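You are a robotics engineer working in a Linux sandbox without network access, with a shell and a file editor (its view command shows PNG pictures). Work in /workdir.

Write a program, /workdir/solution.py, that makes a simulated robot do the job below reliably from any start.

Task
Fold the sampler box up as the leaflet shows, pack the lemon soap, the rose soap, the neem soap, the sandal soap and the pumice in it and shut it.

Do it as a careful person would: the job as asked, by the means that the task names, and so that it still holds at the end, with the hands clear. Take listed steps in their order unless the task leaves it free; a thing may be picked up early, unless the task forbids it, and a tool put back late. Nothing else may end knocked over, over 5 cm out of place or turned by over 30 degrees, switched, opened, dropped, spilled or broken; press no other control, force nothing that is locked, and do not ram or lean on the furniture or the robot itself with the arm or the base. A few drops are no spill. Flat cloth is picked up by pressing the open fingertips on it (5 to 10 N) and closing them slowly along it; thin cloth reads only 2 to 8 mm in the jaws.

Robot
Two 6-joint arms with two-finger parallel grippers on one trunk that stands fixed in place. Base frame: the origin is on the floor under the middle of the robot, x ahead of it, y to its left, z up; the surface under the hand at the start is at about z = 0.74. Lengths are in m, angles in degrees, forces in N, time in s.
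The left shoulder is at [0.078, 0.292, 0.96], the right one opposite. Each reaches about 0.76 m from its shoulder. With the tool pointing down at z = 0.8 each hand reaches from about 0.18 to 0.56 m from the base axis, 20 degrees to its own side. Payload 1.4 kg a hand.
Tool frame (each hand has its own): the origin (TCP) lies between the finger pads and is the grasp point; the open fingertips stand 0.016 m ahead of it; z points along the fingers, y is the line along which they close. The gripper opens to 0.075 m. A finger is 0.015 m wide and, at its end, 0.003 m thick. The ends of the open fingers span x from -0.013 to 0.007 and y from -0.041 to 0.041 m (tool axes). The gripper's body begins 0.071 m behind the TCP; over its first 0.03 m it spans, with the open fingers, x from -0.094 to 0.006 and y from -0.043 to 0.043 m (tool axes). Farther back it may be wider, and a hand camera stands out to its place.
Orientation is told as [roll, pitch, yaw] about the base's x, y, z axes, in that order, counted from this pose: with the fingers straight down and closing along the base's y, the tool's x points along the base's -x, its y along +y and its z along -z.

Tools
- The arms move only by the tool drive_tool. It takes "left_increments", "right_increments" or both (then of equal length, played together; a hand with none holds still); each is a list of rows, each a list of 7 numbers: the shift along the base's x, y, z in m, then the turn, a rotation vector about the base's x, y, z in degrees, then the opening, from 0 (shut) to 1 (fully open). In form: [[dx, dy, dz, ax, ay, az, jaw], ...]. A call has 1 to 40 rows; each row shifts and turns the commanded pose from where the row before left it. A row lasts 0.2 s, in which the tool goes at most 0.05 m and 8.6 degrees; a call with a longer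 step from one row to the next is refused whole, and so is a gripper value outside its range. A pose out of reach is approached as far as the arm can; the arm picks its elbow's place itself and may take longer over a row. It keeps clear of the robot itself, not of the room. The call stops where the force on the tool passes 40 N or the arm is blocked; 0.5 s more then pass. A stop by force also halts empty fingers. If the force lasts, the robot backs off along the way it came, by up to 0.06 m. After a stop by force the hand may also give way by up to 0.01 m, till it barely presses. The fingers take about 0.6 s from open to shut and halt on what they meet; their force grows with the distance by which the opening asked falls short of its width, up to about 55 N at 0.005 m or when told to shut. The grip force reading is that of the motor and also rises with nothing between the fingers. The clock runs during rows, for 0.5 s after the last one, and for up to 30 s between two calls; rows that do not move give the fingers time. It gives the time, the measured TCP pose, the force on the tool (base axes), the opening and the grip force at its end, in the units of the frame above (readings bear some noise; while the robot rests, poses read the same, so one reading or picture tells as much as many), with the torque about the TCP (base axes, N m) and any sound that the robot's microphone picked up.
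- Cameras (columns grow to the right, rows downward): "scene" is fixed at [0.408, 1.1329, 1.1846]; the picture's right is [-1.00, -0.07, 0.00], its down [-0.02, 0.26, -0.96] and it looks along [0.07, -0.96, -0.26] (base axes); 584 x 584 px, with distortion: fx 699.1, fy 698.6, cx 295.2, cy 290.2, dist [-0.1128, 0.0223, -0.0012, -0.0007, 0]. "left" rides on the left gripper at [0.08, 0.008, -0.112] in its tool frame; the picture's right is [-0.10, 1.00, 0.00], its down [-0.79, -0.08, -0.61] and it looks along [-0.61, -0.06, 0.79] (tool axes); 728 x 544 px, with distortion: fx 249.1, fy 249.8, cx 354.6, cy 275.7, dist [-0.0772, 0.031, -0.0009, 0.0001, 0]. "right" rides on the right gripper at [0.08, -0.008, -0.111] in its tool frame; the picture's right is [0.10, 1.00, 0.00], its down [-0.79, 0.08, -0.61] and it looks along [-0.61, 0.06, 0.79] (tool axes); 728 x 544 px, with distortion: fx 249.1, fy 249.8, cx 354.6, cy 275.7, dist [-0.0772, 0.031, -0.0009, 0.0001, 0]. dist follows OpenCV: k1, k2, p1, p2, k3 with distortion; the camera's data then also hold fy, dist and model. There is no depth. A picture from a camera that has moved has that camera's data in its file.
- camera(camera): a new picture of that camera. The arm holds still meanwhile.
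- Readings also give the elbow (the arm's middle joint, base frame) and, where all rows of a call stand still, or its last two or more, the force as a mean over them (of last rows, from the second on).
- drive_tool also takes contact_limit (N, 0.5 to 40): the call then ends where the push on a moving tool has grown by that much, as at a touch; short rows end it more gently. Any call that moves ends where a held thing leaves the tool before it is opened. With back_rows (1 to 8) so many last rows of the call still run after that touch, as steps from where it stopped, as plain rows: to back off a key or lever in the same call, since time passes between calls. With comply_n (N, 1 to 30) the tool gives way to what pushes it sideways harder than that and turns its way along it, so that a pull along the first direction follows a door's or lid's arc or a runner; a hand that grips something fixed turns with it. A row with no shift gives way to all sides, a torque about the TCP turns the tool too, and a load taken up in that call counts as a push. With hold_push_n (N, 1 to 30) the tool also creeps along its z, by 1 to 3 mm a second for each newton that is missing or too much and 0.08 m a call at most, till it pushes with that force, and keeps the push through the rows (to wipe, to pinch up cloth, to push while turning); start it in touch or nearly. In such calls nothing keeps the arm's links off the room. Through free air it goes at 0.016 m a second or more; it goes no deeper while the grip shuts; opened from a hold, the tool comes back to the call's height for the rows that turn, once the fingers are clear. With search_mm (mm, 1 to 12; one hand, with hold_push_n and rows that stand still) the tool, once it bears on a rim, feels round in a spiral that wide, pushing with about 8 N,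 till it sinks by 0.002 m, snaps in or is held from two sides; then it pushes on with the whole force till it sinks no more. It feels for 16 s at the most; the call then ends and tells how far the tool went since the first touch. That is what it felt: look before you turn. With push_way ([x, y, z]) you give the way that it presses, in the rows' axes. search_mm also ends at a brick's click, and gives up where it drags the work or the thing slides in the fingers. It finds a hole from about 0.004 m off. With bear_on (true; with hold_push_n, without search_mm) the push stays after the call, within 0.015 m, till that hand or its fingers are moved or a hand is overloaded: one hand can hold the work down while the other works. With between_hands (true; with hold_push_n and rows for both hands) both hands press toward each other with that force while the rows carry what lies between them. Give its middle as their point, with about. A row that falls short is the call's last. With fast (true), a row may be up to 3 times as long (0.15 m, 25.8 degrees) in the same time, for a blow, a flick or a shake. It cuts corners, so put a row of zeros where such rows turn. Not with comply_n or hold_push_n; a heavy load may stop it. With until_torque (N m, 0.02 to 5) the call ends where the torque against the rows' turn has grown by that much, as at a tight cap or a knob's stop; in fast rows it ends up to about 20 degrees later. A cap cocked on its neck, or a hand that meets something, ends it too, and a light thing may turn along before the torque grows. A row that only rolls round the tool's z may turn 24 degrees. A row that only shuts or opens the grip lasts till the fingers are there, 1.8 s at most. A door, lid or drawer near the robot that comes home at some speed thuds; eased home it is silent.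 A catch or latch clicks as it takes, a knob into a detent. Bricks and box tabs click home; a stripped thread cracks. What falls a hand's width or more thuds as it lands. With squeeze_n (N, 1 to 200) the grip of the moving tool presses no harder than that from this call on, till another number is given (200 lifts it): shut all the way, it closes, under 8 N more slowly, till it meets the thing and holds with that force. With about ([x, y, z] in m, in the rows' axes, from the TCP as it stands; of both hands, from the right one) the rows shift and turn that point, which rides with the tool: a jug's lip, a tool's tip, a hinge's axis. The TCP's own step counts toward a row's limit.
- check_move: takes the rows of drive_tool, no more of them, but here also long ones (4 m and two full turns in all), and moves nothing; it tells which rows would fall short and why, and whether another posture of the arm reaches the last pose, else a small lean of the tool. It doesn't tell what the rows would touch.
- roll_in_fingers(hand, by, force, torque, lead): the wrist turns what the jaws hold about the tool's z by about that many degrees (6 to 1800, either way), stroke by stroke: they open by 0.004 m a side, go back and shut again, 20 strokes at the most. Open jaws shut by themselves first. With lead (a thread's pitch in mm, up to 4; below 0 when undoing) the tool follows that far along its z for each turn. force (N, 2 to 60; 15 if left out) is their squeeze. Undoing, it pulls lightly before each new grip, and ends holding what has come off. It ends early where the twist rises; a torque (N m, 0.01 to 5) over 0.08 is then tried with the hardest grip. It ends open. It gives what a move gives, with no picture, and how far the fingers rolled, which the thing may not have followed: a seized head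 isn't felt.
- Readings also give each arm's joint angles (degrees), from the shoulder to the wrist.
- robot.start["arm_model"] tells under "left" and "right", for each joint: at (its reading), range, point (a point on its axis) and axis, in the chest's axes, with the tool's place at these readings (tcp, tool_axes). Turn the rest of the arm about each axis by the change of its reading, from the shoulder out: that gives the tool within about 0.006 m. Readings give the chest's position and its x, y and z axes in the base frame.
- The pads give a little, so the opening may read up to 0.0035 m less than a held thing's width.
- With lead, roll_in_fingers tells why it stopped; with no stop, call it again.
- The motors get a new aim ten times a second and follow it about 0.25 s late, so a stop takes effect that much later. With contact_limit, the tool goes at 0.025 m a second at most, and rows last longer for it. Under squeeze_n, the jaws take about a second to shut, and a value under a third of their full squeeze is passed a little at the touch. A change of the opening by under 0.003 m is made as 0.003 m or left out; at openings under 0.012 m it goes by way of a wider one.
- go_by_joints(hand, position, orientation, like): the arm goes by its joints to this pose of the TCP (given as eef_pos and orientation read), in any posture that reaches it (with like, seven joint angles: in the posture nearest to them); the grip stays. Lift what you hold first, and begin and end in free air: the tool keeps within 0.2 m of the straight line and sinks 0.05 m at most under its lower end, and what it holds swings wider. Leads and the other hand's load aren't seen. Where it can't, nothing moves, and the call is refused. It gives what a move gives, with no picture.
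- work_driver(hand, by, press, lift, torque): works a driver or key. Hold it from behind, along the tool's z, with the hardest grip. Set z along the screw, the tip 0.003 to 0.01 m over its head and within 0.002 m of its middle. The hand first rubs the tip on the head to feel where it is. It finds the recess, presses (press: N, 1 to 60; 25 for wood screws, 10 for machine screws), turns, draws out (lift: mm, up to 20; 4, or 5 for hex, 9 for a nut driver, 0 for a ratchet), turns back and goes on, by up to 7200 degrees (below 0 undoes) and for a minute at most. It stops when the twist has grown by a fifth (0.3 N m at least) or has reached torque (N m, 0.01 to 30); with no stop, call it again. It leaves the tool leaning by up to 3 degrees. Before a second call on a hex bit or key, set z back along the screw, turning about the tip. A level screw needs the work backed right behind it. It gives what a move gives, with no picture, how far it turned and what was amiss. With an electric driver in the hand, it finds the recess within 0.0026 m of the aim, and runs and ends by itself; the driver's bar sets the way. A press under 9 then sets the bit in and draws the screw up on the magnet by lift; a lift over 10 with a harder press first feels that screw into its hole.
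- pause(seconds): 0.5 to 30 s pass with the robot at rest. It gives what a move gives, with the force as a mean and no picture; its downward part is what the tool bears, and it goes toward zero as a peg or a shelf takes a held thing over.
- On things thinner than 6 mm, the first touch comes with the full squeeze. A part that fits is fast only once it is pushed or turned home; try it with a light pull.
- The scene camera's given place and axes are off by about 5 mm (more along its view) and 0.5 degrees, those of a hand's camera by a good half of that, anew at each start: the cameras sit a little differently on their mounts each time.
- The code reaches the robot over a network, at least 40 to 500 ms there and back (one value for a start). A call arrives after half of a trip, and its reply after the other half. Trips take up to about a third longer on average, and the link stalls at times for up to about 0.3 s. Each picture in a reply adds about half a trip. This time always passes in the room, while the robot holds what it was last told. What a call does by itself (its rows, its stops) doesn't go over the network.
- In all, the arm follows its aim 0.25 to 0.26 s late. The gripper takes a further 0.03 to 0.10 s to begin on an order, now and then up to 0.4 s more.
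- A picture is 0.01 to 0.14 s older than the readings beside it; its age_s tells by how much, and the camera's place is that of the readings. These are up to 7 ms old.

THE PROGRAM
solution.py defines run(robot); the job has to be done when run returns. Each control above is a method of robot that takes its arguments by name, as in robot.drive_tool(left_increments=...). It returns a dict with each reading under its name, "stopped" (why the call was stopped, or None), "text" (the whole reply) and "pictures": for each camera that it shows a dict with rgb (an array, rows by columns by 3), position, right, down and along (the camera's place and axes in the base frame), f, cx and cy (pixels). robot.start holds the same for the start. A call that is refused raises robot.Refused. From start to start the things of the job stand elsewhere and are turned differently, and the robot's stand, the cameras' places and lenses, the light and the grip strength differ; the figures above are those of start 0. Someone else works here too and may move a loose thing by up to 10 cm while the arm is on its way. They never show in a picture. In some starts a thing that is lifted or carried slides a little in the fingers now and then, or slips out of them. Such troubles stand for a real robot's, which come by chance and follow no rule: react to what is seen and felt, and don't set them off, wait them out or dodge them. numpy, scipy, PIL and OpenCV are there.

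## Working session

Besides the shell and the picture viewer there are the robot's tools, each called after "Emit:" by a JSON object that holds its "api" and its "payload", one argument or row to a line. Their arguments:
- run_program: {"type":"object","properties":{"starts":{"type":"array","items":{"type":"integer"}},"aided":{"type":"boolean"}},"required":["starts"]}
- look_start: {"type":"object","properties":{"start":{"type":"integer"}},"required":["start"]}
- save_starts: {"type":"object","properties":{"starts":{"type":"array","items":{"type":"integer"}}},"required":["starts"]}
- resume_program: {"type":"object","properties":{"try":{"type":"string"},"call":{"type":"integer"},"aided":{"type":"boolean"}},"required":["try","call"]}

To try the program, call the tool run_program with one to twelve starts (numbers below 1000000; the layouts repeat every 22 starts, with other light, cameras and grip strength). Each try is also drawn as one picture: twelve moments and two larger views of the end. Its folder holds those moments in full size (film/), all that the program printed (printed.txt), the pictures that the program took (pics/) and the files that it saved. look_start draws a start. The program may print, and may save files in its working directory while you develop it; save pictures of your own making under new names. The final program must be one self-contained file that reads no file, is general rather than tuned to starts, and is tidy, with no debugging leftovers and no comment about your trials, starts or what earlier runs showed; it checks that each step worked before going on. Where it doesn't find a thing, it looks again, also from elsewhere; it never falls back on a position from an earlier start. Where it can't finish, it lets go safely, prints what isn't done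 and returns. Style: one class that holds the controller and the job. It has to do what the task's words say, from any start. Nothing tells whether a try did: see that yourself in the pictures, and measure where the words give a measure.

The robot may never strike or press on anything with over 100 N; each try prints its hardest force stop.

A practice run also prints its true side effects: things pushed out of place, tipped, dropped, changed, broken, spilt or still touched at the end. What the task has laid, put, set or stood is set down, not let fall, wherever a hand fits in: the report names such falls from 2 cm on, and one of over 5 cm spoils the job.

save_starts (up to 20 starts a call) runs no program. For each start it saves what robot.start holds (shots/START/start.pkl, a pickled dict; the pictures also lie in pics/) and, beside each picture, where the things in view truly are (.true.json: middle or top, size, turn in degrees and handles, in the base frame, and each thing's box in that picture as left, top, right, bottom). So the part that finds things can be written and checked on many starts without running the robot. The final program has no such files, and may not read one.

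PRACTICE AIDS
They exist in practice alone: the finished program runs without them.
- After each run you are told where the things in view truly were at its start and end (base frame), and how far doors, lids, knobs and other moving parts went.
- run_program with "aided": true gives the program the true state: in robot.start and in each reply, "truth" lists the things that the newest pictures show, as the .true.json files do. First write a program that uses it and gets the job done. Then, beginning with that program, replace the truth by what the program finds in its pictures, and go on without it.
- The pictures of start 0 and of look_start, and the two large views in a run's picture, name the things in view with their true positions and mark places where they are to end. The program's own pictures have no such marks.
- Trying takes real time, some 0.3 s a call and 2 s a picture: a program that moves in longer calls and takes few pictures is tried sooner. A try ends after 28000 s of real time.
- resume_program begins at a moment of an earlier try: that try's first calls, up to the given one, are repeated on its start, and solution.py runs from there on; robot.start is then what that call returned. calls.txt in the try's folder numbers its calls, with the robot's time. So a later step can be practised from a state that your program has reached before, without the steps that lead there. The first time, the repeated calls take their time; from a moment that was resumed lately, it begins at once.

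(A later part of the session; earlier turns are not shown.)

```bash
cd /workdir && cat prog/c_find.py; cat prog/f_tray.py
```

```text
CELL = 4
GRID = table_grid(CELL)


def find_fingertips(view, p, R, jaw):
    """Where the camera sees the open fingertips, less where they should be, in the tool's axes; or None."""
    pixels = []
    for s in SIDES:
        x, y = project(view, (p + R @ vec(4, s * (jaw / 2 + 1), 16))[None])[0][0].astype(int) - (22, 20)
        patch = cv2.resize(view.grey[y:y + 50, x:x + 44], None, fx=4, fy=4, interpolation=cv2.INTER_CUBIC)
        finger, ground = np.percentile(patch[-30:], 10), min(np.median(patch[:30]), np.percentile(patch[:120], 40))
        labels = cv2.connectedComponents((patch < (finger + ground) / 2).astype(np.uint8))[1]
        label = np.bincount(labels[-1][labels[-1] > 0], minlength=1).argmax()
        ys, xs = np.nonzero(labels == label)
        if label == 0 or ys.min() < 8 or ground - finger < 25 or np.ptp(xs[ys < ys.min() + 12]) > 34:
            return None
        pixels.append((x + (xs[ys < ys.min() + 8].mean() + 0.5) / 4 - 0.5, y + ys.min() / 4 - 0.5))
    a, b = rays(view, pixels)
    far = np.linalg.lstsq(np.c_[a, -b], R[:, 1] * (jaw + 3.5), rcond=None)[0]
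    return R.T @ (view.eye + (a * far[0] + b * far[1]) / 2 - p) - vec(5.6, 0, 15.5)


def table_reach(views, middle, outward):
    """How far the table reaches from a point on it in a direction: to the straight step that most pictures show."""
    reach, along = np.arange(6, 400, 3), np.arange(-220, 220, 5)
    grid = middle + reach[:, None, None] * outward + along[:, None] * np.cross(EZ, outward)
    total, count = 0, 0
    for view in views:
        light, seen = from_above(view, np.log(view.grey + 10), grid)
        tint = from_above(view, np.hypot(view.warm, view.leafy), grid)[0]
        plain = (seen & (tint < 0.05))[:-4] & seen[4:] & (from_above(view, view.card, grid)[0] < 0.5)[4:]
        total += (np.clip(np.abs(light[4:] - light[:-4]) - 0.02, 0, 0.1) * plain).sum(1)
        count += plain.sum(1)
    step = np.convolve(total / (count + 30), np.ones(3) / 3, 'same')
    return reach[2 + np.argmax(step > 0.75 * step.max())] + 3


def bare_table(view):
    """The cells of the table's map where a picture shows plain table."""
    light = np.log(view.grey + 10)
    even = cv2.morphologyEx(light, cv2.MORPH_GRADIENT, np.ones((3, 3))) < 0.16
    plain = even & (np.hypot(view.warm, view.leafy) < 0.05)
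    bare, seen = from_above(view, plain.astype(np.float32), GRID)
    return cv2.morphologyEx((seen & (bare > 0.9)).astype(np.uint8), cv2.MORPH_OPEN, np.ones((7, 7)))


def cells(points):
    index = np.round((points[..., :2] - GRID[0, 0, :2]) / CELL).astype(np.int32)
    return np.clip(index, 0, np.array(GRID.shape[:2], np.int32) - 1)


def footprint(solids):
    """The cells of the table's map that lie under the solids."""
    mask = np.zeros(GRID.shape[:2], np.uint8)
    for solid in solids:
        cv2.fillConvexPoly(mask, cv2.convexHull(cells(solid)[:, ::-1].copy()), 1)
    return mask > 0


def distance_to(mask):
    return cv2.distanceTransform((~mask).astype(np.uint8), cv2.DIST_L2, 5) * CELL


def lookup(table, points):
    return table[tuple(np.moveaxis(cells(points), -1, 0))]


# Each soap's hue, how far that may stray, and its least and its usual saturation.
SOAPS = {'lemon soap': (22, 9, 0.1, 0.33), 'rose soap': (-46, 11, 0.04, 0.15), 'neem soap': (88, 22, 0.05, 0.2),
         'sandal soap': (-8, 6, 0.13, 0.35), 'pumice': (-127, 22, 0.04, 0.16)}
SOAP_SIZE = vec(52, 34, 18)
LABEL = np.array([[0.43 * cs(a)[0], 0.41 * cs(a)[1], 0.5] for a in range(0, 360, 20)])
BLOCK = cuboid(*[(-0.5, 0.5)] * 3)
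# How a soap rests: with its label up, or tipped onto the label, a side or an end.
LABEL_UP, TIPPED = np.eye(3), [Rx(180), Rx(90), Rx(-90), Ry(90), Ry(-90)]


def soap_corners(soap):
    return soap.place + (BLOCK * soap.size) @ Rz(soap.yaw).T


def colour_map(view, name):
    """How much each pixel has a soap's colour."""
    hue, stray, least, usual = SOAPS[name]
    saturation = np.hypot(view.warm, 1.155 * view.leafy)
    least = least * np.where(cv2.blur(view.grey, (3, 3)) < 55, 1.35, 1)
    off = np.abs(wrap(np.degrees(np.arctan2(1.155 * view.leafy, view.warm)) - hue))
    strong = np.clip((saturation - least) / (0.28 * usual), 0, 1) * (saturation < 1.9 * usual)
    return np.clip((stray - off) / 3 + 1, 0, 1) * strong


def fit_soap(view, colour, pixel, rest):
    """The soap that rests this way, near this pixel, whose picture best overlaps the colour."""
    size = np.abs(rest @ SOAP_SIZE)
    place = on_plane(view, [pixel], size[2] / 2)[0]
    (x, y), depth = [a[0] for a in project(view, place[None])]
    half = int(60 * view.focal[0] / depth) + 4
    corner = np.maximum(0, [int(x) - half, int(y) - half])
    window = np.s_[corner[1]:int(y) + half, corner[0]:int(x) + half]
    seen = view.screen[window] > depth
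    patch = colour[window] * seen
    shape = np.vstack([BLOCK * (SOAP_SIZE - 1.2), LABEL * SOAP_SIZE]) @ rest.T

    def overlap(guess, label=True):
        middle, R = vec(*guess[:2], place[2]), Rz(2 * guess[2])
        pixels = np.round((project(view, middle + shape @ R.T)[0] - corner + 0.5) * 48 - 8).astype(np.int32)
        drawn = np.zeros(3 * np.array(patch.shape), np.uint8)
        cv2.fillConvexPoly(drawn, cv2.convexHull(pixels[:8]), 255, cv2.LINE_8, 4)
        if label and (view.eye - middle) @ R @ rest[:, 2] > SOAP_SIZE[2] / 2:
            cv2.fillConvexPoly(drawn, pixels[8:], 0, cv2.LINE_8, 4)
        drawn = cv2.resize(drawn, patch.shape[::-1], interpolation=cv2.INTER_AREA) * seen / 255
        return 1 - np.abs(drawn - patch).sum() / (drawn.sum() + patch.sum() + 1)

    def improved(guess, step, tries):
        simplex = guess + step * np.vstack([np.zeros(3), np.eye(3)])
        options = dict(initial_simplex=simplex, maxfev=tries, xatol=0.2, fatol=1e-3)
        return minimize(lambda g: -overlap(g), guess, method='Nelder-Mead', options=options)

    rough = min((improved(vec(*place[:2], yaw / 2), 7, 20) for yaw in (0, 45, 90, 135)), key=lambda fit: fit.fun)
    best = improved(rough.x, 3, 70).x
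    soap = SimpleNamespace(place=vec(*best[:2], place[2]), yaw=wrap(2 * best[2], 180), size=size,
                           match=overlap(best), blur=depth / view.focal[0])
    showing = in_sight(view, *project(view, soap.place + shape @ Rz(soap.yaw).T))
    soap.whole = showing.all()
    soap.likely = soap.whole and soap.match > 0.83
    if rest is LABEL_UP:
        soap.likely = showing[8:].mean() > 0.7 and soap.match > max(0.68, overlap(best, False))
    return soap


def soaps_in(view, name):
    """What may be the soap of this name, told by its colour, its size and its pale label; the likeliest first."""
    colour = colour_map(view, name)
    mask = cv2.morphologyEx((colour > 0.8).astype(np.uint8), cv2.MORPH_OPEN, np.ones((2, 2)))
    found = []
    for outline in cv2.findContours(cv2.dilate(mask, np.ones((3, 3))), cv2.RETR_EXTERNAL, cv2.CHAIN_APPROX_SIMPLE)[0]:
        pixel = (outline[:, 0].min(0) + outline[:, 0].max(0)) / 2
        place = on_plane(view, [pixel], 9)[0]
        area = cv2.contourArea(cv2.convexHull(outline))
        true_area = area * ((place - view.eye) @ view.axes[:, 2] / view.focal[0]) ** 2
        if area > 60 and 400 < true_area < 7000 and 100 < place[0] < 850 and abs(place[1]) < 560:
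            fits = [fit_soap(view, colour, pixel, LABEL_UP)]
            if fits[0].match < 0.78 and fits[0].blur < 2.2:
                fits += [fit_soap(view, colour, pixel, rest) for rest in TIPPED]
            found += fits
    return sorted(found, key=lambda soap: soap.likely + soap.match, reverse=True)


    # ------------------------------------------------------------ the tray

    def hold_down(self, s, u, v, lean=30):
        """Presses the card to the table with a shut hand. Gives its goal as a function of the side force to bear."""
        way = Way(vec(max(u, self.near_edge + 12 - self.origin[0]), s * v, 2), sideways(s, lean), 0, vec(4, 0, 16))
        self.park(-s)
        self.approach(s, shifted(way, z=80))
        self.move({s: [shifted(way, z=18), shifted(way, z=2)]})
        spot = self.aim(s, way)

        def brace(force=0, down=20):
            return self.pushing(s, spot, (0, force, -down), way.point)

        self.move({s: [brace(-2 * s)]}, step=5)
        self.doubt(1.5, 1)
        return brace

    def unhold(self, s, brace):
        goal = brace(down=0)
        self.move({s: [goal]}, step=6)
        self.move({s: [goal._replace(p=goal.p - 95 * goal.R[:, 2])]})
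        self.doubt(4, 3)

    def raise_side(self, s):
        """Pries a side wall up by its edge, folds it far over and lets it spring back to upright."""
        def at(v, z, lean=0, inward=0, up=0):
            return Way(vec(45, s * v, z), upright(s * lean), 0, vec(-2, -s * 2.5, 16), (0, -s * inward, up))

        def edge(a, lean, inward=0, up=0, below=0, r=49):
            c, n = cs(a)
            return at(81.5 + r * c + 1.5 * n, 1.5 + r * n - 1.5 * c - below, lean, inward, up)

        def face(a, force=0):
            return edge(a, 20, force * cs(a)[1], force * cs(a)[0], r=38)

        def by_pad(way):
            return Way(way.place - 75 * EX, upright(s * 4), 75, vec(-2, s * 37.5, 16), way.push)

        self.place_blank()
        brace, start = self.hold_down(-s, -30, 28, 35), self.angle('side', s)
        self.approach(s, by_pad(at(140, 35)) if start < 7 else at(141, 35 + 49 * cs(start)[1]))
        self.expect(('side', s), 90, 32)
        for end in SIDES:
            self.expect(('ear', s, end), -15, 14)
        if start < 7:
            self.move({s: [by_pad(at(136, 20)), by_pad(at(136, 5))]})
            self.move({s: [by_pad(at(*row)) for row in ((134, -1), (130.5, -1, 0, 2, -7), (130.5, -1, 0, 13, -7))],
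                       -s: [brace(), brace(), brace(9 * s)]}, step=3)
            self.move({s: [by_pad(edge(a, 0, 13)) for a in (4, 12, 20, 26, 32)]}, step=1.3)
            away = [by_pad(way) for way in (edge(30, 0, 2), at(130, 20), at(139, 18), at(141, 35))]
            self.move({s: away + [at(141, 35, 10)], -s: [brace()]}, step=8)
        self.move({s: [at(138, 1.5 + 30 * cs(max(0, start - 8))[1], 10)]}, step=10)
        if start < 40:
            self.move({s: [edge(max(7, start), 10, 3, 0, 5)], -s: [brace()]}, step=4)
            path = [edge(a, 10, 8, 1, 5) for a in (10, 20, 30, 40) if a > start]
            self.move({s: path, -s: [brace(6 * s)]}, step=2.5)
            if s * (path[-1].place - self.tip(s, path[-1].point))[1] > 14:
                self.expect(('side', s), 5, 8)
                raise RuntimeError('the finger slid off the edge')
        over = [(50, 10, 6, 0, 5), (60, 10, 5, 0, 6), (75, 10, 4, 0, 8), (85, 15, 4, 0, 11)]
        over = [edge(*row) for row in over if row[0] > start - 12] + [face(a, 4) for a in (100, 112, 124, 136)]
        self.move({s: over, -s: [brace(3 * s)]}, step=6)
        self.move({s: [face(a, 8) for a in (144, 152, 161)]}, step=3)
        self.pause(8)
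        self.move({s: [face(a) for a in (140, 120, 100, 80, 60)] + [at(115, 75, 10)]}, step=15)
        self.unhold(-s, brace)
        self.inspect(s)

    def fold_ear(self, s, end):
        """Sweeps an ear round with one finger, then folds it far over between the fingers and lets it spring back."""
        def sweep(a):
            c, n = cs(a)
            along, outward = vec(end * c, -s * n, 0), vec(end * n, s * c, 0)
            low = np.clip((75 - a) / 45, 0, 1) * (end > 0)
            radius, jaw, force = (38 + 7 * low, 1.8 * a - 80, 2.5) if end > 0 else (33, 0.75 * a + 11, 4.3)
            R, jaw = upright(s * 25 * low, pitch * np.clip(a / 75, 0, 1)), np.clip(jaw, 0, min(58, 132 - 0.7 * a))
            finger = finger_points(jaw, [-s]) @ R.T
            height = 33 - 19 * low - finger[0, 2]
            touch = foremost(finger[finger[:, 2] + height < 50], -outward)
            place = vec(end * 61, s * 81.5, 0) + radius * along + 1.5 * outward - touch
            return Way(vec(*place[:2], height), R, jaw, TIP, -force * np.clip(0.4 + a / 137, 0, 1) * outward)

        def fork(deep, jaw, force=0):
            place = vec(end * (corner - deep), s * (wall - jaw / 2), 33)
            return Way(place, upright(0, pitch), jaw, TIP, (-end * force, 0, 0))

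        corner, wall, pitch = (74, 79.5, -13) if end < 0 else (66, 82, 0)
        self.place_blank()
        brace, start = self.hold_down(-s, *((140, 60) if end < 0 else (-95, 45))), self.angle('ear', s, end)
        path = [sweep(a) for a in range(-60, 121, 15) if a > min(start, 95) - 30]
        self.approach(s, shifted(path[0], 0, s * 10, 72 - path[0].place[2]))
        self.expect(('ear', s, end), 90, 45)
        self.expect(('side', s), 90, 5)
        self.move({s: [shifted(path[0])]})
        self.move({s: path}, step=5)
        self.move({s: [fork(26, 33.6, 3), fork(30, 28.7, 3)]}, step=5)
        deep = corner - end * self.tip(s, TIP)[0]
        self.move({s: [fork(30, 4 + 0.53 * np.clip(deep, 20, 42), 3)]}, step=5)
        self.pause(6)
        self.move({s: [fork(28, 28), fork(20, 38), fork(14, 50)]}, step=12)
        self.rise(s, 45)
        self.unhold(-s, brace)
        self.inspect(s)

    def grip_side(self, s, stage, u, pitch):
        """Takes the box by a side wall to its place for a stage. Gives the hand's way for tipping it over an end."""
        def tipping(forward_by, down):
            edge, R = FRONT_EDGE * (np.sign(forward_by), 1, 1), Ry(-forward_by)
            return on((edge - R @ edge, R), way)._replace(jaw=0, push=-down * EZ)

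        way = side_grip(s, u, pitch)
        self.park(-s)
        self.approach(s, side_grip(s, u, pitch, 62))
        self.move({s: [way]})
        self.pinch(s, way)
        self.state[:2], self.state[5] = (self.stage_x(stage, self.work_y), self.work_y), 0
        self.doubt(2, 1)
        self.reframe()
        self.move({s: [way._replace(jaw=0)]}, step=12, swing=4)
        return tipping

    def fetch_tray(self, slack=(45, 40, 14)):
        """Takes the tray back by a side wall if it has been pushed far off its place."""
        def ease(how):
            s, pitch = how
            return min(5, *(self.ease(s, side_grip(s, 0, pitch, z), lid) for z in (0, 62))) + 0.01 * s * off[1]

        if not all(self.angle('side', s) > 55 for s in SIDES):
            return
        off = np.r_[self.origin[:2] - (self.stage_x('lid', self.work_y), self.work_y), wrap(self.state[5])]
        if (np.abs(off) > slack).any():
            lid = [solid for solid, on_lid in zip(box_solids(self.state), CARRIED[:, FOLDS.index('lid')]) if on_lid]
            s, pitch = max(product(SIDES, (5, -10, -25, -40)), key=ease)
            if ease((s, pitch)) > 0:
                self.grip_side(s, 'lid', 0, pitch)
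                self.unpinch(s)
                self.doubt(6, 3)
                self.inspect(s)

    def pinch(self, s, way):
        self.move({s: [way._replace(jaw=0)]}, squeeze_n=200)
        if not 1.2 < self.width(s) < 6:
            raise RuntimeError('the fingers missed the card')

    def unpinch(self, s, jaw=32):
        """Opens the fingers where they are and draws them back."""
        goal = Goal(*self.read_pose(s), jaw)
        self.move({s: [goal, goal, goal._replace(p=goal.p - 55 * goal.R[:, 2])]}, squeeze_n=200)

    def crease_wall(self, wall):
        """Tips the tray over an end wall's crease, so that the wall comes back with it and stands off the table."""
        s, (u, pitch, by) = -self.far, (0, 17, 45) if wall == 'front' else (20, -40, -45)
        if self.ease(s, side_grip(s, u, pitch), []) < 0:
            self.fetch_tray(slack=0)
        tipping, angles = self.grip_side(s, 'front', u, pitch), np.linspace(0, by, 10)
        # The lid bends a little if it comes down on something that stands behind it.
        for fold in ('back', 'lid', 'flap'):
            self.expect(fold, self.angle(fold), 2)
        self.expect(wall, 24, 12)
        self.move({s: [tipping(a, 5) for a in angles[1:]]}, step=8)
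        self.pause(4)
        self.move({s: [tipping(a, 3) for a in angles[-2::-1]] + [tipping(0, 10)]}, step=8)
        self.unpinch(s)
        self.doubt(8, 3, 1.5)
        self.inspect(-s)

    def roll_front(self, s):
        """Raises the front wall and rolls its top and the inner wall over the ears, in between the fingers."""
        def outside(a, b, c, r):
            ways = [vec(-cs(t)[0], 0, cs(t)[1]) for t in (a, a + b, a + b + c, a + b + c - 90)]
            return vec(-64.5, s * 42, 1.5) + vec(49.1, 6.6, r, 1.5) @ ways, -ways[3]

        def finger(place, jaw=0, push=None, pitch=0):
            return Way(place, sideways(s, 23, pitch), abs(jaw), vec(3, s * jaw / 2, 16), push)

        def lifting(a, force=2.5):
            place, inward = outside(a, 0, 0, 45.8)
            place = np.maximum(place - (4.7, 0, 13), (-999, -999, 2))
            return finger(place, 0, force * inward, -np.clip((a - 30) / 2, 0, 10))

        def backing(a, jaw=74):
            place, inward = outside(a, 0, 0, np.interp(a, (50, 90), (-22, -16)))
            return finger(place, -jaw, 4 * inward, -28)

        def rolling(b, c, pitch, jaw=None, force=4, a=90):
            place, inward = outside(a, max(b, 0.75 * bend), max(c, 0.25 * bend), 33)
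            place = place - 2.5 * EX * (b + c < 85)
            return finger(place, (place[0] + 67.5) / cs(pitch)[0] if jaw is None else jaw, force * inward, pitch)

        def raising():
            front = min(self.angle('front'), 55)
            angles = front - 7, *np.linspace(front, 60, 4), 70, 80
            if curled:
                return [backing(a) for a in (front - 22, *angles, 90)] + [backing(90, 44)]
            ways = [lifting(a) if straight else rolling(0, 5, -20, 0, 2, a) for a in angles]
            return ways + [rolling(0, 0, -20, 0, 3)]

        bend = min(100, self.angle('top') + self.angle('inner'))
        straight, curled = bend < 20, bend > 74
        start = raising()[0]
        self.approach(s, backed(start, 75) if curled else shifted(start, -4, 0, 110 - start.place[2]))
        start, *path = raising()
        for fold, angle, sigma in (('front', 55, 20), ('top', 45, 20), ('inner', 35, 28)):
            self.expect(fold, angle, sigma)
        if straight:
            self.move({s: [finger(start.place - 8 * EX, pitch=6)]})
        self.move({s: [shifted(start)]})
        self.move({s: path}, step=6)
        rows = (15, 5, -24, 0), (28, 9, -28, 30), (40, 12, -28, 62), (55, 17, -28, 62), (65, 20, -28), (80, 25, -22)
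        self.move({s: [rolling(*row) for row in rows[5 * curled:]]}, step=4, swing=4)
        self.move({s: [rolling(85, 40, -12, None, 5), rolling(85, 55, 0, None, 0)]}, step=4, swing=4)

    def lock_front(self):
        """One hand pinches the inner wall to the front wall, and the other presses it down till its tabs click home."""
        def jaws(u, z, jaw, down=0):
            return Way(vec(u, s * 42, z), sideways(s, 23), jaw, vec(3, 0, 16), (0, 0, -down))

        s = self.far
        top = Way(vec(-60, -s * 58, 53), upright(-s * 29, 5), 0, vec(-2, -s * 2.5, 16))
        if self.angle('front') < 15:
            self.crease_wall('front')
        tipping = self.grip_side(-s, 'front', 11, 12)
        self.move({-s: [tipping(0, 15)]}, step=8)
        self.doubt(2, 1)
        self.roll_front(s)
        self.move({s: [jaws(-54, 20, 31), jaws(-54, 11, 31)]}, step=6)
        self.clicks = 0
        for squeeze in (15, 30, 200):
            self.move({s: [jaws(-58, 11, 0)]}, squeeze_n=squeeze)
        # Tabs that stick on the base are freed by a lift.
        for lift in (2, 6, 10):
            if self.width(s) > 12.5:
                self.move({s: [jaws(-58, 14, 0, -lift)]}, step=2)
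        if not 6.5 < self.width(s) < 12.5:
            raise RuntimeError('the inner wall has not come down')
        self.move({s: [jaws(-60, 10, 0, 8)]}, step=2)
        for fold, angle, sigma in (('front', 90, 1), ('top', 72, 4), ('inner', 108, 4)):
            self.expect(fold, angle, sigma)
        self.unpinch(-s)
        self.doubt(2, 1)
        self.approach(-s, backed(top, 60))
        self.move({-s: [backed(top, 20), shifted(top, z=6)]}, step=15)
        pushes = (10, 0, 200), (18, 0, 8), (18, 12.5, 200), (27, 0, 8), (27, 12.5, 200), (10, 0, 15)
        for force, jaw, squeeze in pushes:
            if self.clicks < 2:
                self.move({-s: [top._replace(push=-force * EZ)]}, step=2)
                self.move({s: [jaws(-60, 10, jaw, 5)]}, squeeze_n=squeeze)
        self.locked = self.clicks > 0
        for fold, home in (('front', 90), ('top', 81), ('inner', 99)):
            self.expect(fold, *((home, 1.5) if self.locked else (60, 18)))
        for fold in [fold for fold in FOLDS if self.locked and fold[0] in ('side', 'ear')]:
            self.expect(fold, 90, 1.5)
        self.move({-s: [top, backed(top, 80)], s: [jaws(-60, 10, 0)]}, squeeze_n=200)
        self.move({s: [jaws(-60, 10, 30), jaws(-60, 10, 30), jaws(-60, 90, 30)]})
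        self.doubt(5, 2)
        self.inspect(s)
```

Emit:
{"api": "save_starts", "payload": {
  "starts": [192,195,198,200]
}}

```text
shots/192: start.pkl, pics/000_scene.true.json, pics/000_right.true.json, pics/000_left.true.json
shots/195: start.pkl, pics/000_scene.true.json, pics/000_right.true.json, pics/000_left.true.json
shots/198: start.pkl, pics/000_scene.true.json, pics/000_right.true.json, pics/000_left.true.json
shots/200: start.pkl, pics/000_scene.true.json, pics/000_right.true.json, pics/000_left.true.json
```

```bash
cd /workdir && ls runs/131_start192/pics/*.png | sed 's/.*\///' | tr '\n' ' '; echo; cat runs/131_start198/printed.txt; cat runs/131_start195/printed.txt; cat runs/131_start200/printed.txt; grep -h "left the tool\|slipped out" runs/1{08,09,10,13,21,26,31}_*/printed.txt | cut -c1-110 | sort | uniq -c | sort -rn
```

```text
000_left.png 000_right.png 000_scene.png 001_scene.png 002_left.png 003_right.png 004_scene.png 008_right.png 010_right.png 012_right.png 015_right.png 017_right.png 021_left.png 023_left.png 025_left.png 028_left.png 030_left.png 031_scene.png 033_left.png 044_left.png 047_left.png 058_left.png 060_left.png 071_right.png 072_scene.png 075_left.png 078_left.png 089_left.png 092_left.png 096_right.png 102_right.png 106_right.png 111_left.png 131_left.png 135_left.png 140_left.png 144_left.png 148_right.png 167_right.png 171_right.png 176_left.png 190_left.png 193_left.png 199_right.png 213_right.png 216_right.png 222_left.png 235_left.png 238_right.png 243_left.png 248_right.png 261_right.png 265_right.png 276_left.png 280_right.png 287_left.png 302_right.png 313_left.png 317_right.png 328_left.png 332_right.png 340_left.png 351_right.png 360_right.png 368_right.png 371_right.png 377_left.png 385_left.png 394_left.png 404_left.png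 407_right.png 411_left.png 417_left.png 418_scene.png 423_left.png 426_right.png 432_right.png 437_right.png 440_left.png 450_right.png 451_scene.png 454_left.png 457_right.png 458_scene.png 461_left.png 464_right.png 465_scene.png 468_left.png 471_right.png 472_scene.png 475_left.png 478_right.png 479_scene.png 482_left.png 485_right.png 486_scene.png 489_left.png 492_right.png 493_scene.png 496_left.png 499_right.png 500_scene.png 503_left.png 506_right.png 507_scene.png 510_left.png 513_right.png 514_scene.png 517_left.png 520_right.png 521_scene.png 524_left.png 527_right.png 528_scene.png 531_left.png 534_right.png 535_scene.png 538_left.png 541_right.png 542_scene.png 545_left.png 548_right.png 549_scene.png 552_left.png 555_right.png 556_scene.png 559_left.png 562_right.png 563_scene.png 566_left.png 569_right.png 570_scene.png 573_left.png 576_right.png 577_scene.png 580_left.png 583_right.png 584_scene.png 587_left.png 590_right.png 591_scene.png 594_left.png 597_right.png 598_scene.png 601_left.png 604_right.png 605_scene.png 608_left.png 611_right.png 612_scene.png 615_left.png 618_right.png 619_scene.png 622_left.png 625_right.png 
Trouble while trying to pack the soaps and the pumice: the fingers missed the lemon soap
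Trouble while trying to pack the soaps and the pumice: stopped in row 11 (right hand): the held thing left the tool; the commanded pose is now the measured one
Trouble while trying to fold the right side up: the box is not to be seen
Trouble while trying to fold the right side up: the box is not to be seen
Trouble while trying to fold the right side up: the box is not to be seen
Trouble while trying to make room: stopped in row 1 (right hand): the held thing left the tool; the commanded pose is now the measured one
Trouble while trying to make room: stopped in row 2 (right hand): the held thing left the tool; the commanded pose is now the measured one
Trouble while trying to fold the lid: the box is not to be seen
      3 Trouble while trying to pack the soaps and the pumice: stopped in row 6 (left hand): the held thing left the t
      3 Trouble while trying to pack the soaps and the pumice: stopped in row 4 (left hand): the held thing left the t
      2 Trouble while trying to pack the soaps and the pumice: stopped in row 2 (left hand): the held thing left the t
      2 Trouble while trying to pack the soaps and the pumice: stopped in row 1 (left hand): the held thing left the t
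      2 Trouble while trying to make room: stopped in row 2 (left hand): the held thing left the tool; the commanded p
      1 Trouble while trying to pack the soaps and the pumice: stopped in row 9 (right hand): the held thing left the 
      1 Trouble while trying to pack the soaps and the pumice: stopped in row 7 (left hand): the held thing left the t
      1 Trouble while trying to pack the soaps and the pumice: stopped in row 6 (right hand): the held thing left the 
      1 Trouble while trying to pack the soaps and the pumice: stopped in row 12 (left hand): the held thing left the 
      1 Trouble while trying to pack the soaps and the pumice: stopped in row 11 (right hand): the held thing left the
      1 Trouble while trying to pack the soaps and the pumice: stopped in row 1 (right hand): the held thing left the 
      1 Trouble while trying to make room: stopped in row 2 (right hand): the held thing left the tool; the commanded 
      1 Trouble while trying to make room: stopped in row 1 (right hand): the held thing left the tool; the commanded 
      1 Trouble while trying to make room: stopped in row 1 (left hand): the held thing left the tool; the commanded p
```

```bash
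cd /workdir && python3 -c "
import cv2, numpy as np
d='runs/131_start192/pics/'
ims=[cv2.resize(cv2.imread(d+n+'.png'),(728,544)) for n in ('417_left','440_left','450_right','454_left')]
cv2.imwrite('v/a.png', np.vstack([np.hstack(ims[:2]),np.hstack(ims[2:])]))
"; sed -n '405,452p' runs/131_start192/calls.txt | tr '\n' ';'; grep -n -i refus runs/131_start192/calls.txt; head -3 runs/131_start192/calls.txt
```

```text
405 791.5 s drive_tool;406 791.6 s camera;407 795.7 s drive_tool;408 799.2 s drive_tool;409 799.4 s camera;410 799.6 s camera;411 803.3 s drive_tool;412 806.8 s drive_tool;413 806.9 s camera;414 811.0 s drive_tool;415 814.6 s drive_tool;416 814.7 s camera;417 815.0 s camera;418 818.6 s drive_tool;419 822.1 s drive_tool;420 822.3 s camera;421 826.4 s drive_tool;422 829.9 s drive_tool;423 830.1 s camera;424 830.4 s camera;425 834.0 s drive_tool;426 837.6 s drive_tool;427 837.7 s camera;428 841.8 s drive_tool;429 845.4 s drive_tool;430 845.5 s camera;431 845.8 s camera;432 849.5 s drive_tool;433 853.0 s drive_tool;434 853.1 s camera;435 857.2 s drive_tool;436 860.7 s drive_tool;437 860.9 s camera;438 861.1 s camera;439 864.8 s drive_tool;440 868.3 s drive_tool;441 868.4 s camera;442 872.5 s drive_tool;443 876.2 s drive_tool;444 876.3 s camera;445 876.6 s camera;446 880.2 s drive_tool;447 883.7 s drive_tool;448 883.9 s camera;449 887.9 s drive_tool;450 891.5 s drive_tool;451 891.6 s camera;452 891.9 s camera;1 0.1 s camera
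2 0.5 s camera
3 0.8 s camera
```

View /workdir/v/a.png

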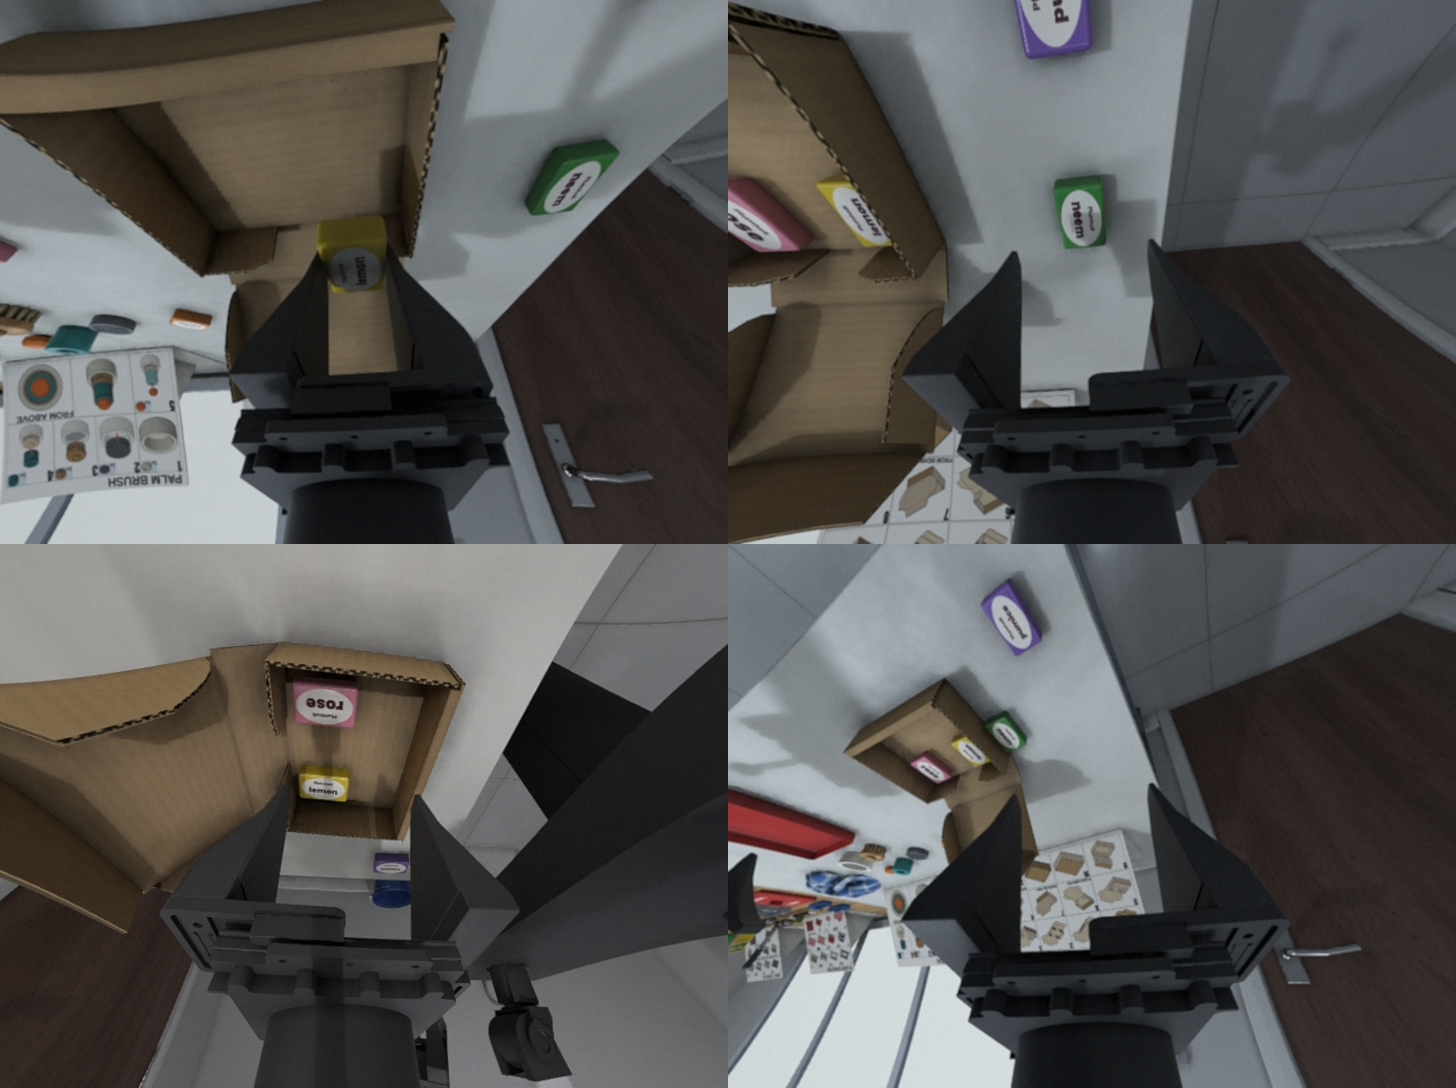

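```bash
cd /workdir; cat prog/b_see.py
```

```text
# ---------------------------------------------------------------- pictures

def make_view(picture):
    """A picture with its camera, white-balanced, and maps of card colour and of thin dark lines."""
    rgb = cv2.GaussianBlur(np.asarray(picture['rgb'], np.float32), (0, 0), 0.6)
    some = rgb[::4, ::4].reshape(-1, 3)
    some = some[(some.mean(1) > 35) & (some.max(1) < 245)]
    some /= some.mean(1, keepdims=True)
    tint = some[:, 0] - some[:, 2]
    rgb /= np.median(some[np.abs(tint - np.sort(tint)[len(tint) // 4]) < 0.12], 0)
    red, green, blue = cv2.split(rgb)
    total = red + green + blue + 20
    warm, leafy = (red - blue) / total, (green - (red + blue) / 2) / total
    card = np.clip(warm / 0.125, 0, 1) * np.clip((0.33 - warm) / 0.05, 0, 1)
    card *= np.clip((0.06 - np.abs(leafy - 0.008)) / 0.025, 0, 1)
    light = np.log(total)
    dark = cv2.morphologyEx(light, cv2.MORPH_BLACKHAT, np.ones((9, 9))) * (cv2.blur(card, (7, 7)) > 0.6)
    return SimpleNamespace(
        eye=np.array(picture['position']) * 1000 - TABLE,
        axes=np.array([picture['right'], picture['down'], picture['along']], float).T,
        focal=vec(picture['f'], picture.get('fy', picture['f'])), centre=vec(picture['cx'], picture['cy']),
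        lens=np.array(picture.get('dist', np.zeros(5)), float), grey=total / 3, warm=warm, leafy=leafy,
        card=card, dark=dark, screen=np.full(total.shape, np.inf, np.float32))


def moved(view, shift, pivot):
    """The view with its camera shifted and turned about a pivot."""
    R = turn(shift[3:])
    return SimpleNamespace(**{**vars(view), 'eye': pivot + shift[:3] + R @ (view.eye - pivot), 'axes': R @ view.axes})


def project(view, points):
    seen = (points - view.eye) @ view.axes
    x, y = (seen[:, :2] / np.maximum(seen[:, 2:], 5)).T
    k1, k2, p1, p2, k3 = view.lens
    r2 = np.minimum(x * x + y * y, 6)
    radial = 1 + r2 * (k1 + r2 * (k2 + r2 * k3))
    bent = np.c_[x * radial + 2 * p1 * x * y + p2 * (r2 + 2 * x * x),
                 y * radial + 2 * p2 * x * y + p1 * (r2 + 2 * y * y)]
    return np.clip(bent * view.focal + view.centre, -9999, 9999), seen[:, 2]


def rays(view, pixels):
    flat = ((np.array(pixels, float) - view.centre) / view.focal).reshape(-1, 1, 2)
    flat = cv2.undistortPointsIter(flat, np.eye(3), view.lens, None, None, (3, 30, 1e-9))[:, 0]
    return np.c_[flat, np.ones(len(flat))] @ view.axes.T


def on_plane(view, pixels, z):
    d = rays(view, pixels)
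    return view.eye + d * ((z - view.eye[2]) / np.minimum(d[:, 2:], -1e-3))


def sample(image, pixels, outside=0.0):
    pixels = np.asarray(pixels, np.float32)
    flat = pixels.reshape(len(pixels), -1, 2)
    return cv2.remap(image, flat, None, cv2.INTER_LINEAR, borderValue=outside).reshape(pixels.shape[:-1])


def screen_off(view, solids, margin):
    """Notes from what depth on the solids hide the picture."""
    for solid in solids:
        pixels, depth = project(view, solid)
        if depth.max() > 20:
            near = max(depth.min(), 20)
            patch = np.zeros(view.screen.shape, np.uint8)
            hull = cv2.convexHull(pixels.astype(np.int32))
            cv2.fillConvexPoly(patch, hull, 1)
            cv2.polylines(patch, [hull], True, 1, int(2 * min(margin * view.focal[0] / max(depth.mean(), 20), 30)) + 3)
            np.minimum(view.screen, near, out=view.screen, where=patch > 0)


def in_sight(view, pixels, depth):
    height, width = view.screen.shape
    x, y = np.moveaxis(np.round(pixels).astype(int), -1, 0)
    inside = (x > 3) & (y > 3) & (x < width - 4) & (y < height - 4) & (depth > 30)
    return inside & (view.screen[np.clip(y, 0, height - 1), np.clip(x, 0, width - 1)] > depth + 3)


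def seen_edges(view, state, picked):
    """Those of the picked edge samples that show: on the box's outline, or as a cut edge in front of more card."""
    frames = panel_frames(state)
    index = np.flatnonzero(picked)
    R = frames[0][EDGES.panel[index]]
    point, along, out = [np.einsum('nij,nj->ni', R, a[index]) for a in (EDGES.point, EDGES.along, EDGES.out)]
    point += frames[1][EDGES.panel[index]]
    ray = unit(point - view.eye)
    across = unit(np.cross(ray, along))
    across *= np.sign((across * out).sum(1, keepdims=True) + 1e-9)
    pixel, depth = project(view, point)
    tangent, step = project(view, point + along)[0] - pixel, project(view, point + across)[0] - pixel
    normal = unit(step - unit(tangent) * (step * unit(tangent)).sum(1, keepdims=True))
    scale = np.maximum((step * normal).sum(1), 1e-3)
    rim = 1.5 * np.where(EDGES.cut[index], np.abs((across * R[:, :, 2]).sum(1)), 1)
    probes = [point + across * (rim + off / scale)[:, None] for off in (1.2, 4)] + [point + 0.3 * out]
    near, far, own = first_hit(frames, view.eye, np.vstack(probes)).reshape(3, -1)
    outline = np.isinf(near) & np.isinf(far)
    facing = EDGES.cut[index] & ((out * ray).sum(1) * scale < -0.5) & (own > 1 - 2 / np.maximum(depth, 5))
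    pixel += normal * (rim * scale * outline)[:, None]
    keep = (outline | facing) & in_sight(view, pixel, depth)
    found = dict(index=index, point=point, across=across, pixel=pixel, tangent=tangent, normal=normal, scale=scale,
                 outline=outline, worth=np.minimum(1, np.linalg.norm(tangent, axis=1) * 1.5))
    return SimpleNamespace(frames=frames, **{name: a[keep] for name, a in found.items()})


def edge_response(view, edges, reach):
    """How much the picture looks like each edge, pixel by pixel across it."""
    offsets = np.arange(-reach - 2, reach + 3)
    line = edges.pixel[:, None] + offsets[:, None] * edges.normal[:, None]
    card = np.mean([sample(view.card, line + k * edges.tangent[:, None], np.nan) for k in (-1, 1)], 0)
    dark = np.mean([sample(view.dark, line + k * edges.tangent[:, None]) for k in (-4, -2, 0, 2, 4)], 0)
    step = np.nan_to_num(card[:, :-4] + card[:, 1:-3] - card[:, 3:-1] - card[:, 4:]) / 1.6
    ridge = (dark[:, 1:-3] + 2 * dark[:, 2:-2] + dark[:, 3:-1]) / 4
    return np.where(edges.outline[:, None], step, np.tanh(ridge / 0.4))


def edge_score(view, state, picked):
    edges = seen_edges(view, state, picked)
    if not len(edges.index):
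        return 0.0
    return edges.worth @ (np.clip(edge_response(view, edges, 1).max(1), 0, 0.8) - 0.33)


def edge_gradients(edges, state, pivot):
    """How each edge moves across the picture with the box's pose, its folds and the camera's pose."""
    axes, origins = edges.frames
    moment = np.cross(edges.point, edges.across)

    def turning(about, through):
        return np.radians(moment @ about.T + edges.across @ np.cross(through, about).T)

    creases = origins + np.einsum('nij,nj->ni', axes, [p.crease for p in PANELS])
    hinges = np.einsum('nij,nj->ni', axes, [p.axis for p in PANELS])
    folds = turning(hinges, creases) * CARRIED[EDGES.panel[edges.index]]
    return np.c_[edges.across, turning(Rz(state[5]).T, state[:3]), folds[:, 1:],
                 -edges.across, -turning(np.eye(3), pivot)]


def settle(view, pivot, guess, prior, spread, picked, ranges):
    """Fits box and camera to the picked edges. Gives the fit, its information and how many edges matched."""
    stiffness = np.linalg.inv(spread)
    information, hits, shown = stiffness, np.zeros(len(PANELS)), np.zeros(len(PANELS))
    for reach in ranges:
        aimed = moved(view, guess[20:], pivot)
        edges = seen_edges(aimed, guess, picked)
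        if len(edges.index) < 5:
            break
        response = edge_response(aimed, edges, reach + 1)
        offsets, rows = np.arange(-reach, reach + 1), np.arange(len(response))
        best = (response[:, 1:-1] * np.exp(-0.3 * (offsets / reach) ** 2)).argmax(1)
        before, peak, after = [response[rows, best + k] for k in range(3)]
        shift = offsets[best] + np.clip((after - before) / np.maximum(4 * peak - 2 * before - 2 * after, 1e-3), -1, 1)
        found = (peak > 0.35) & in_sight(aimed, edges.pixel + shift[:, None] * edges.normal,
                                         project(aimed, edges.point)[1])
        J = edge_gradients(edges, guess, pivot)
        noise = np.hypot(np.where(edges.outline, 0.5, 1.0) / edges.scale, 0.3)
        weight = found * edges.worth / (noise ** 2 * np.maximum(1, EDGES.length[edges.index] / 15))
        change = np.zeros(26)
        for loose in (1, 0.6, 0.35, 0.25):
            miss = shift - J @ change * edges.scale
            trust = weight / (1 + (miss / max(1.2, reach * loose)) ** 2) ** 2
            information = stiffness + J.T @ (J * trust[:, None])
            change = np.linalg.solve(information, J.T @ (trust * shift / edges.scale) + stiffness @ (prior - guess))
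        guess = guess + change
        owner = EDGES.panel[edges.index]
        hits = np.bincount(owner, edges.worth * (found & (np.abs(miss) < 1.5)), len(PANELS))
        shown = np.bincount(owner, edges.worth * (edges.outline | found), len(PANELS))
    return guess, information, hits, shown


def track(view, pivot, prior, spread, earlier):
    """Finds the box near where it is expected; earlier views help with the folds. prior: box state, camera shift."""
    sigma = np.r_[0, np.sqrt(np.diag(spread))[6:20]]
    doubtful = sigma > 4.01
    known = ~CARRIED[:, doubtful].any(1)[EDGES.panel]
    edges = seen_edges(moved(view, prior[20:], pivot), prior, known)
    reach = 4
    if len(edges.index):
        J = edge_gradients(edges, prior, pivot) * edges.scale[:, None]
        reach = int(np.clip(2.5 * np.sqrt(np.median(((J @ spread) * J).sum(1))) + 3, 5, 36))
    ranges = [r for r in (36, 26, 18, 12, 8, 5) if r < reach]
    guess = settle(view, pivot, prior, prior, spread, known, [reach] + ranges + [3])[0]
    aimed = moved(view, guess[20:], pivot)
    for k in np.flatnonzero(doubtful):
        if doubtful[:k][CARRIED[k, :k]].any():
            continue
        doubtful[k] = False
        picked = (CARRIED[:, k] & ~CARRIED[:, doubtful].any(1))[EDGES.panel]
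        angles = prior[5 + k] + np.arange(-3 * sigma[k], 3 * sigma[k], 2.0)
        angles = angles[(angles > -60) & (angles < 130)]
        scores = np.array([sum(edge_score(one, np.r_[guess[:5 + k], a, guess[6 + k:]], picked)
                               for one in [aimed] + earlier) for a in angles])
        scores -= 0.25 * ((angles - prior[5 + k]) / sigma[k]) ** 2
        best = angles[scores.argmax()]
        if scores.max() > 1.5 + 1.25 * scores[np.abs(angles - best) > 13].max(initial=0):
            guess[5 + k] = best
        else:
            doubtful[k] = True
    return settle(view, pivot, guess, prior, spread, ~CARRIED[:, doubtful].any(1)[EDGES.panel], (4, 3, 2))


def lid_by_silhouette(view, state):
    """The angles of back wall and lid at which the box best covers the card in a picture; and how sure their sum is."""
    step = 2 if view.focal[0] > 500 else 4
    card = ((2 * view.card - 1) * (view.screen > np.linalg.norm(view.eye - state[:3]) + 60))[::step, ::step]
    angles, covered = np.array([(back, lid) for back in range(0, 96, 5) for lid in range(0, 101, 4)]), []
    for pair in angles:
        shape = np.zeros(card.shape, np.uint8)
        solids = box_solids(np.r_[state[:9], pair, state[11:20]])
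        for solid, mark in [(solid, 1) for solid in solids] + [(solids[FOLDS.index('lid')], 2)]:
            cv2.fillConvexPoly(shape, cv2.convexHull((project(view, solid)[0] / step + 0.5).astype(np.int32)), mark)
        covered.append(card[shape > 0].sum() + np.minimum(card[shape > 1], 0).sum())
    weight = np.exp((np.array(covered) - max(covered)) / (0.01 * abs(max(covered)) + 3))
    mean = np.average(angles, 0, weight)
    return *mean, math.sqrt(np.average((angles - mean).sum(1) ** 2, 0, weight))


def front_by_edges(views, state):
    """The angles of the front wall, its top and the inner wall at which their edges best match some pictures."""
    def score(angles):
        return sum(edge_score(view, np.r_[state[:6], angles, state[9:20]], picked) for view in views)

    picked = CARRIED[EDGES.panel, FOLDS.index('front')]
    return max(product(range(0, 91, 2), (0, 25, 50, 75), range(0, 113, 8)), key=score)


def table_grid(step):
    xs, ys = np.arange(0, 900, step), np.arange(-600, 600, step)
    return np.stack(np.broadcast_arrays(xs[:, None], ys, 0), 2).astype(float)


def from_above(view, image, grid):
    """A map of the picture laid on the table, and where it can be seen."""
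    pixels, depth = project(view, grid.reshape(-1, 3))
    pixels, depth = pixels.reshape(*grid.shape[:2], 2), depth.reshape(grid.shape[:2])
    return sample(image, pixels), in_sight(view, pixels, depth)


def search_box(view, state, headings, step=4):
    """Looks for the box's outline all over the table. Gives the state that fits best, and how well."""
    grid = table_grid(step)
    card, seen = from_above(view, view.card, grid)
    card = np.pad((2 * card - 1) * seen, 50).astype(np.float32)
    best = (0, state)
    for heading in headings:
        turned = np.r_[state[:2], 0, 0, 0, heading, state[6:20]]
        shape = np.zeros((160, 160), np.uint8)
        for solid in box_solids(turned):
            drop = np.minimum(view.eye[2] / np.maximum(view.eye[2] - solid[:, 2:], 1), 4)
            shadow = view.eye[:2] + (solid - view.eye)[:, :2] * drop - state[:2]
            cv2.fillConvexPoly(shape, cv2.convexHull(np.round(shadow[:, ::-1] / step + 80).astype(np.int32)), 1)
        pattern = 2 * shape.astype(np.float32) - cv2.dilate(shape, np.ones((15, 15)))
        pattern *= 1 - 0.7 * cv2.erode(shape, np.ones((13, 13)))
        _, score, _, (j, i) = cv2.minMaxLoc(cv2.matchTemplate(card, pattern, cv2.TM_CCORR) / np.abs(pattern).sum())
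        if score > best[0]:
            best = (score, np.r_[grid[0, 0, :2] + vec(i + 30, j + 30) * step, turned[2:]])
    return best[1], best[0]
```

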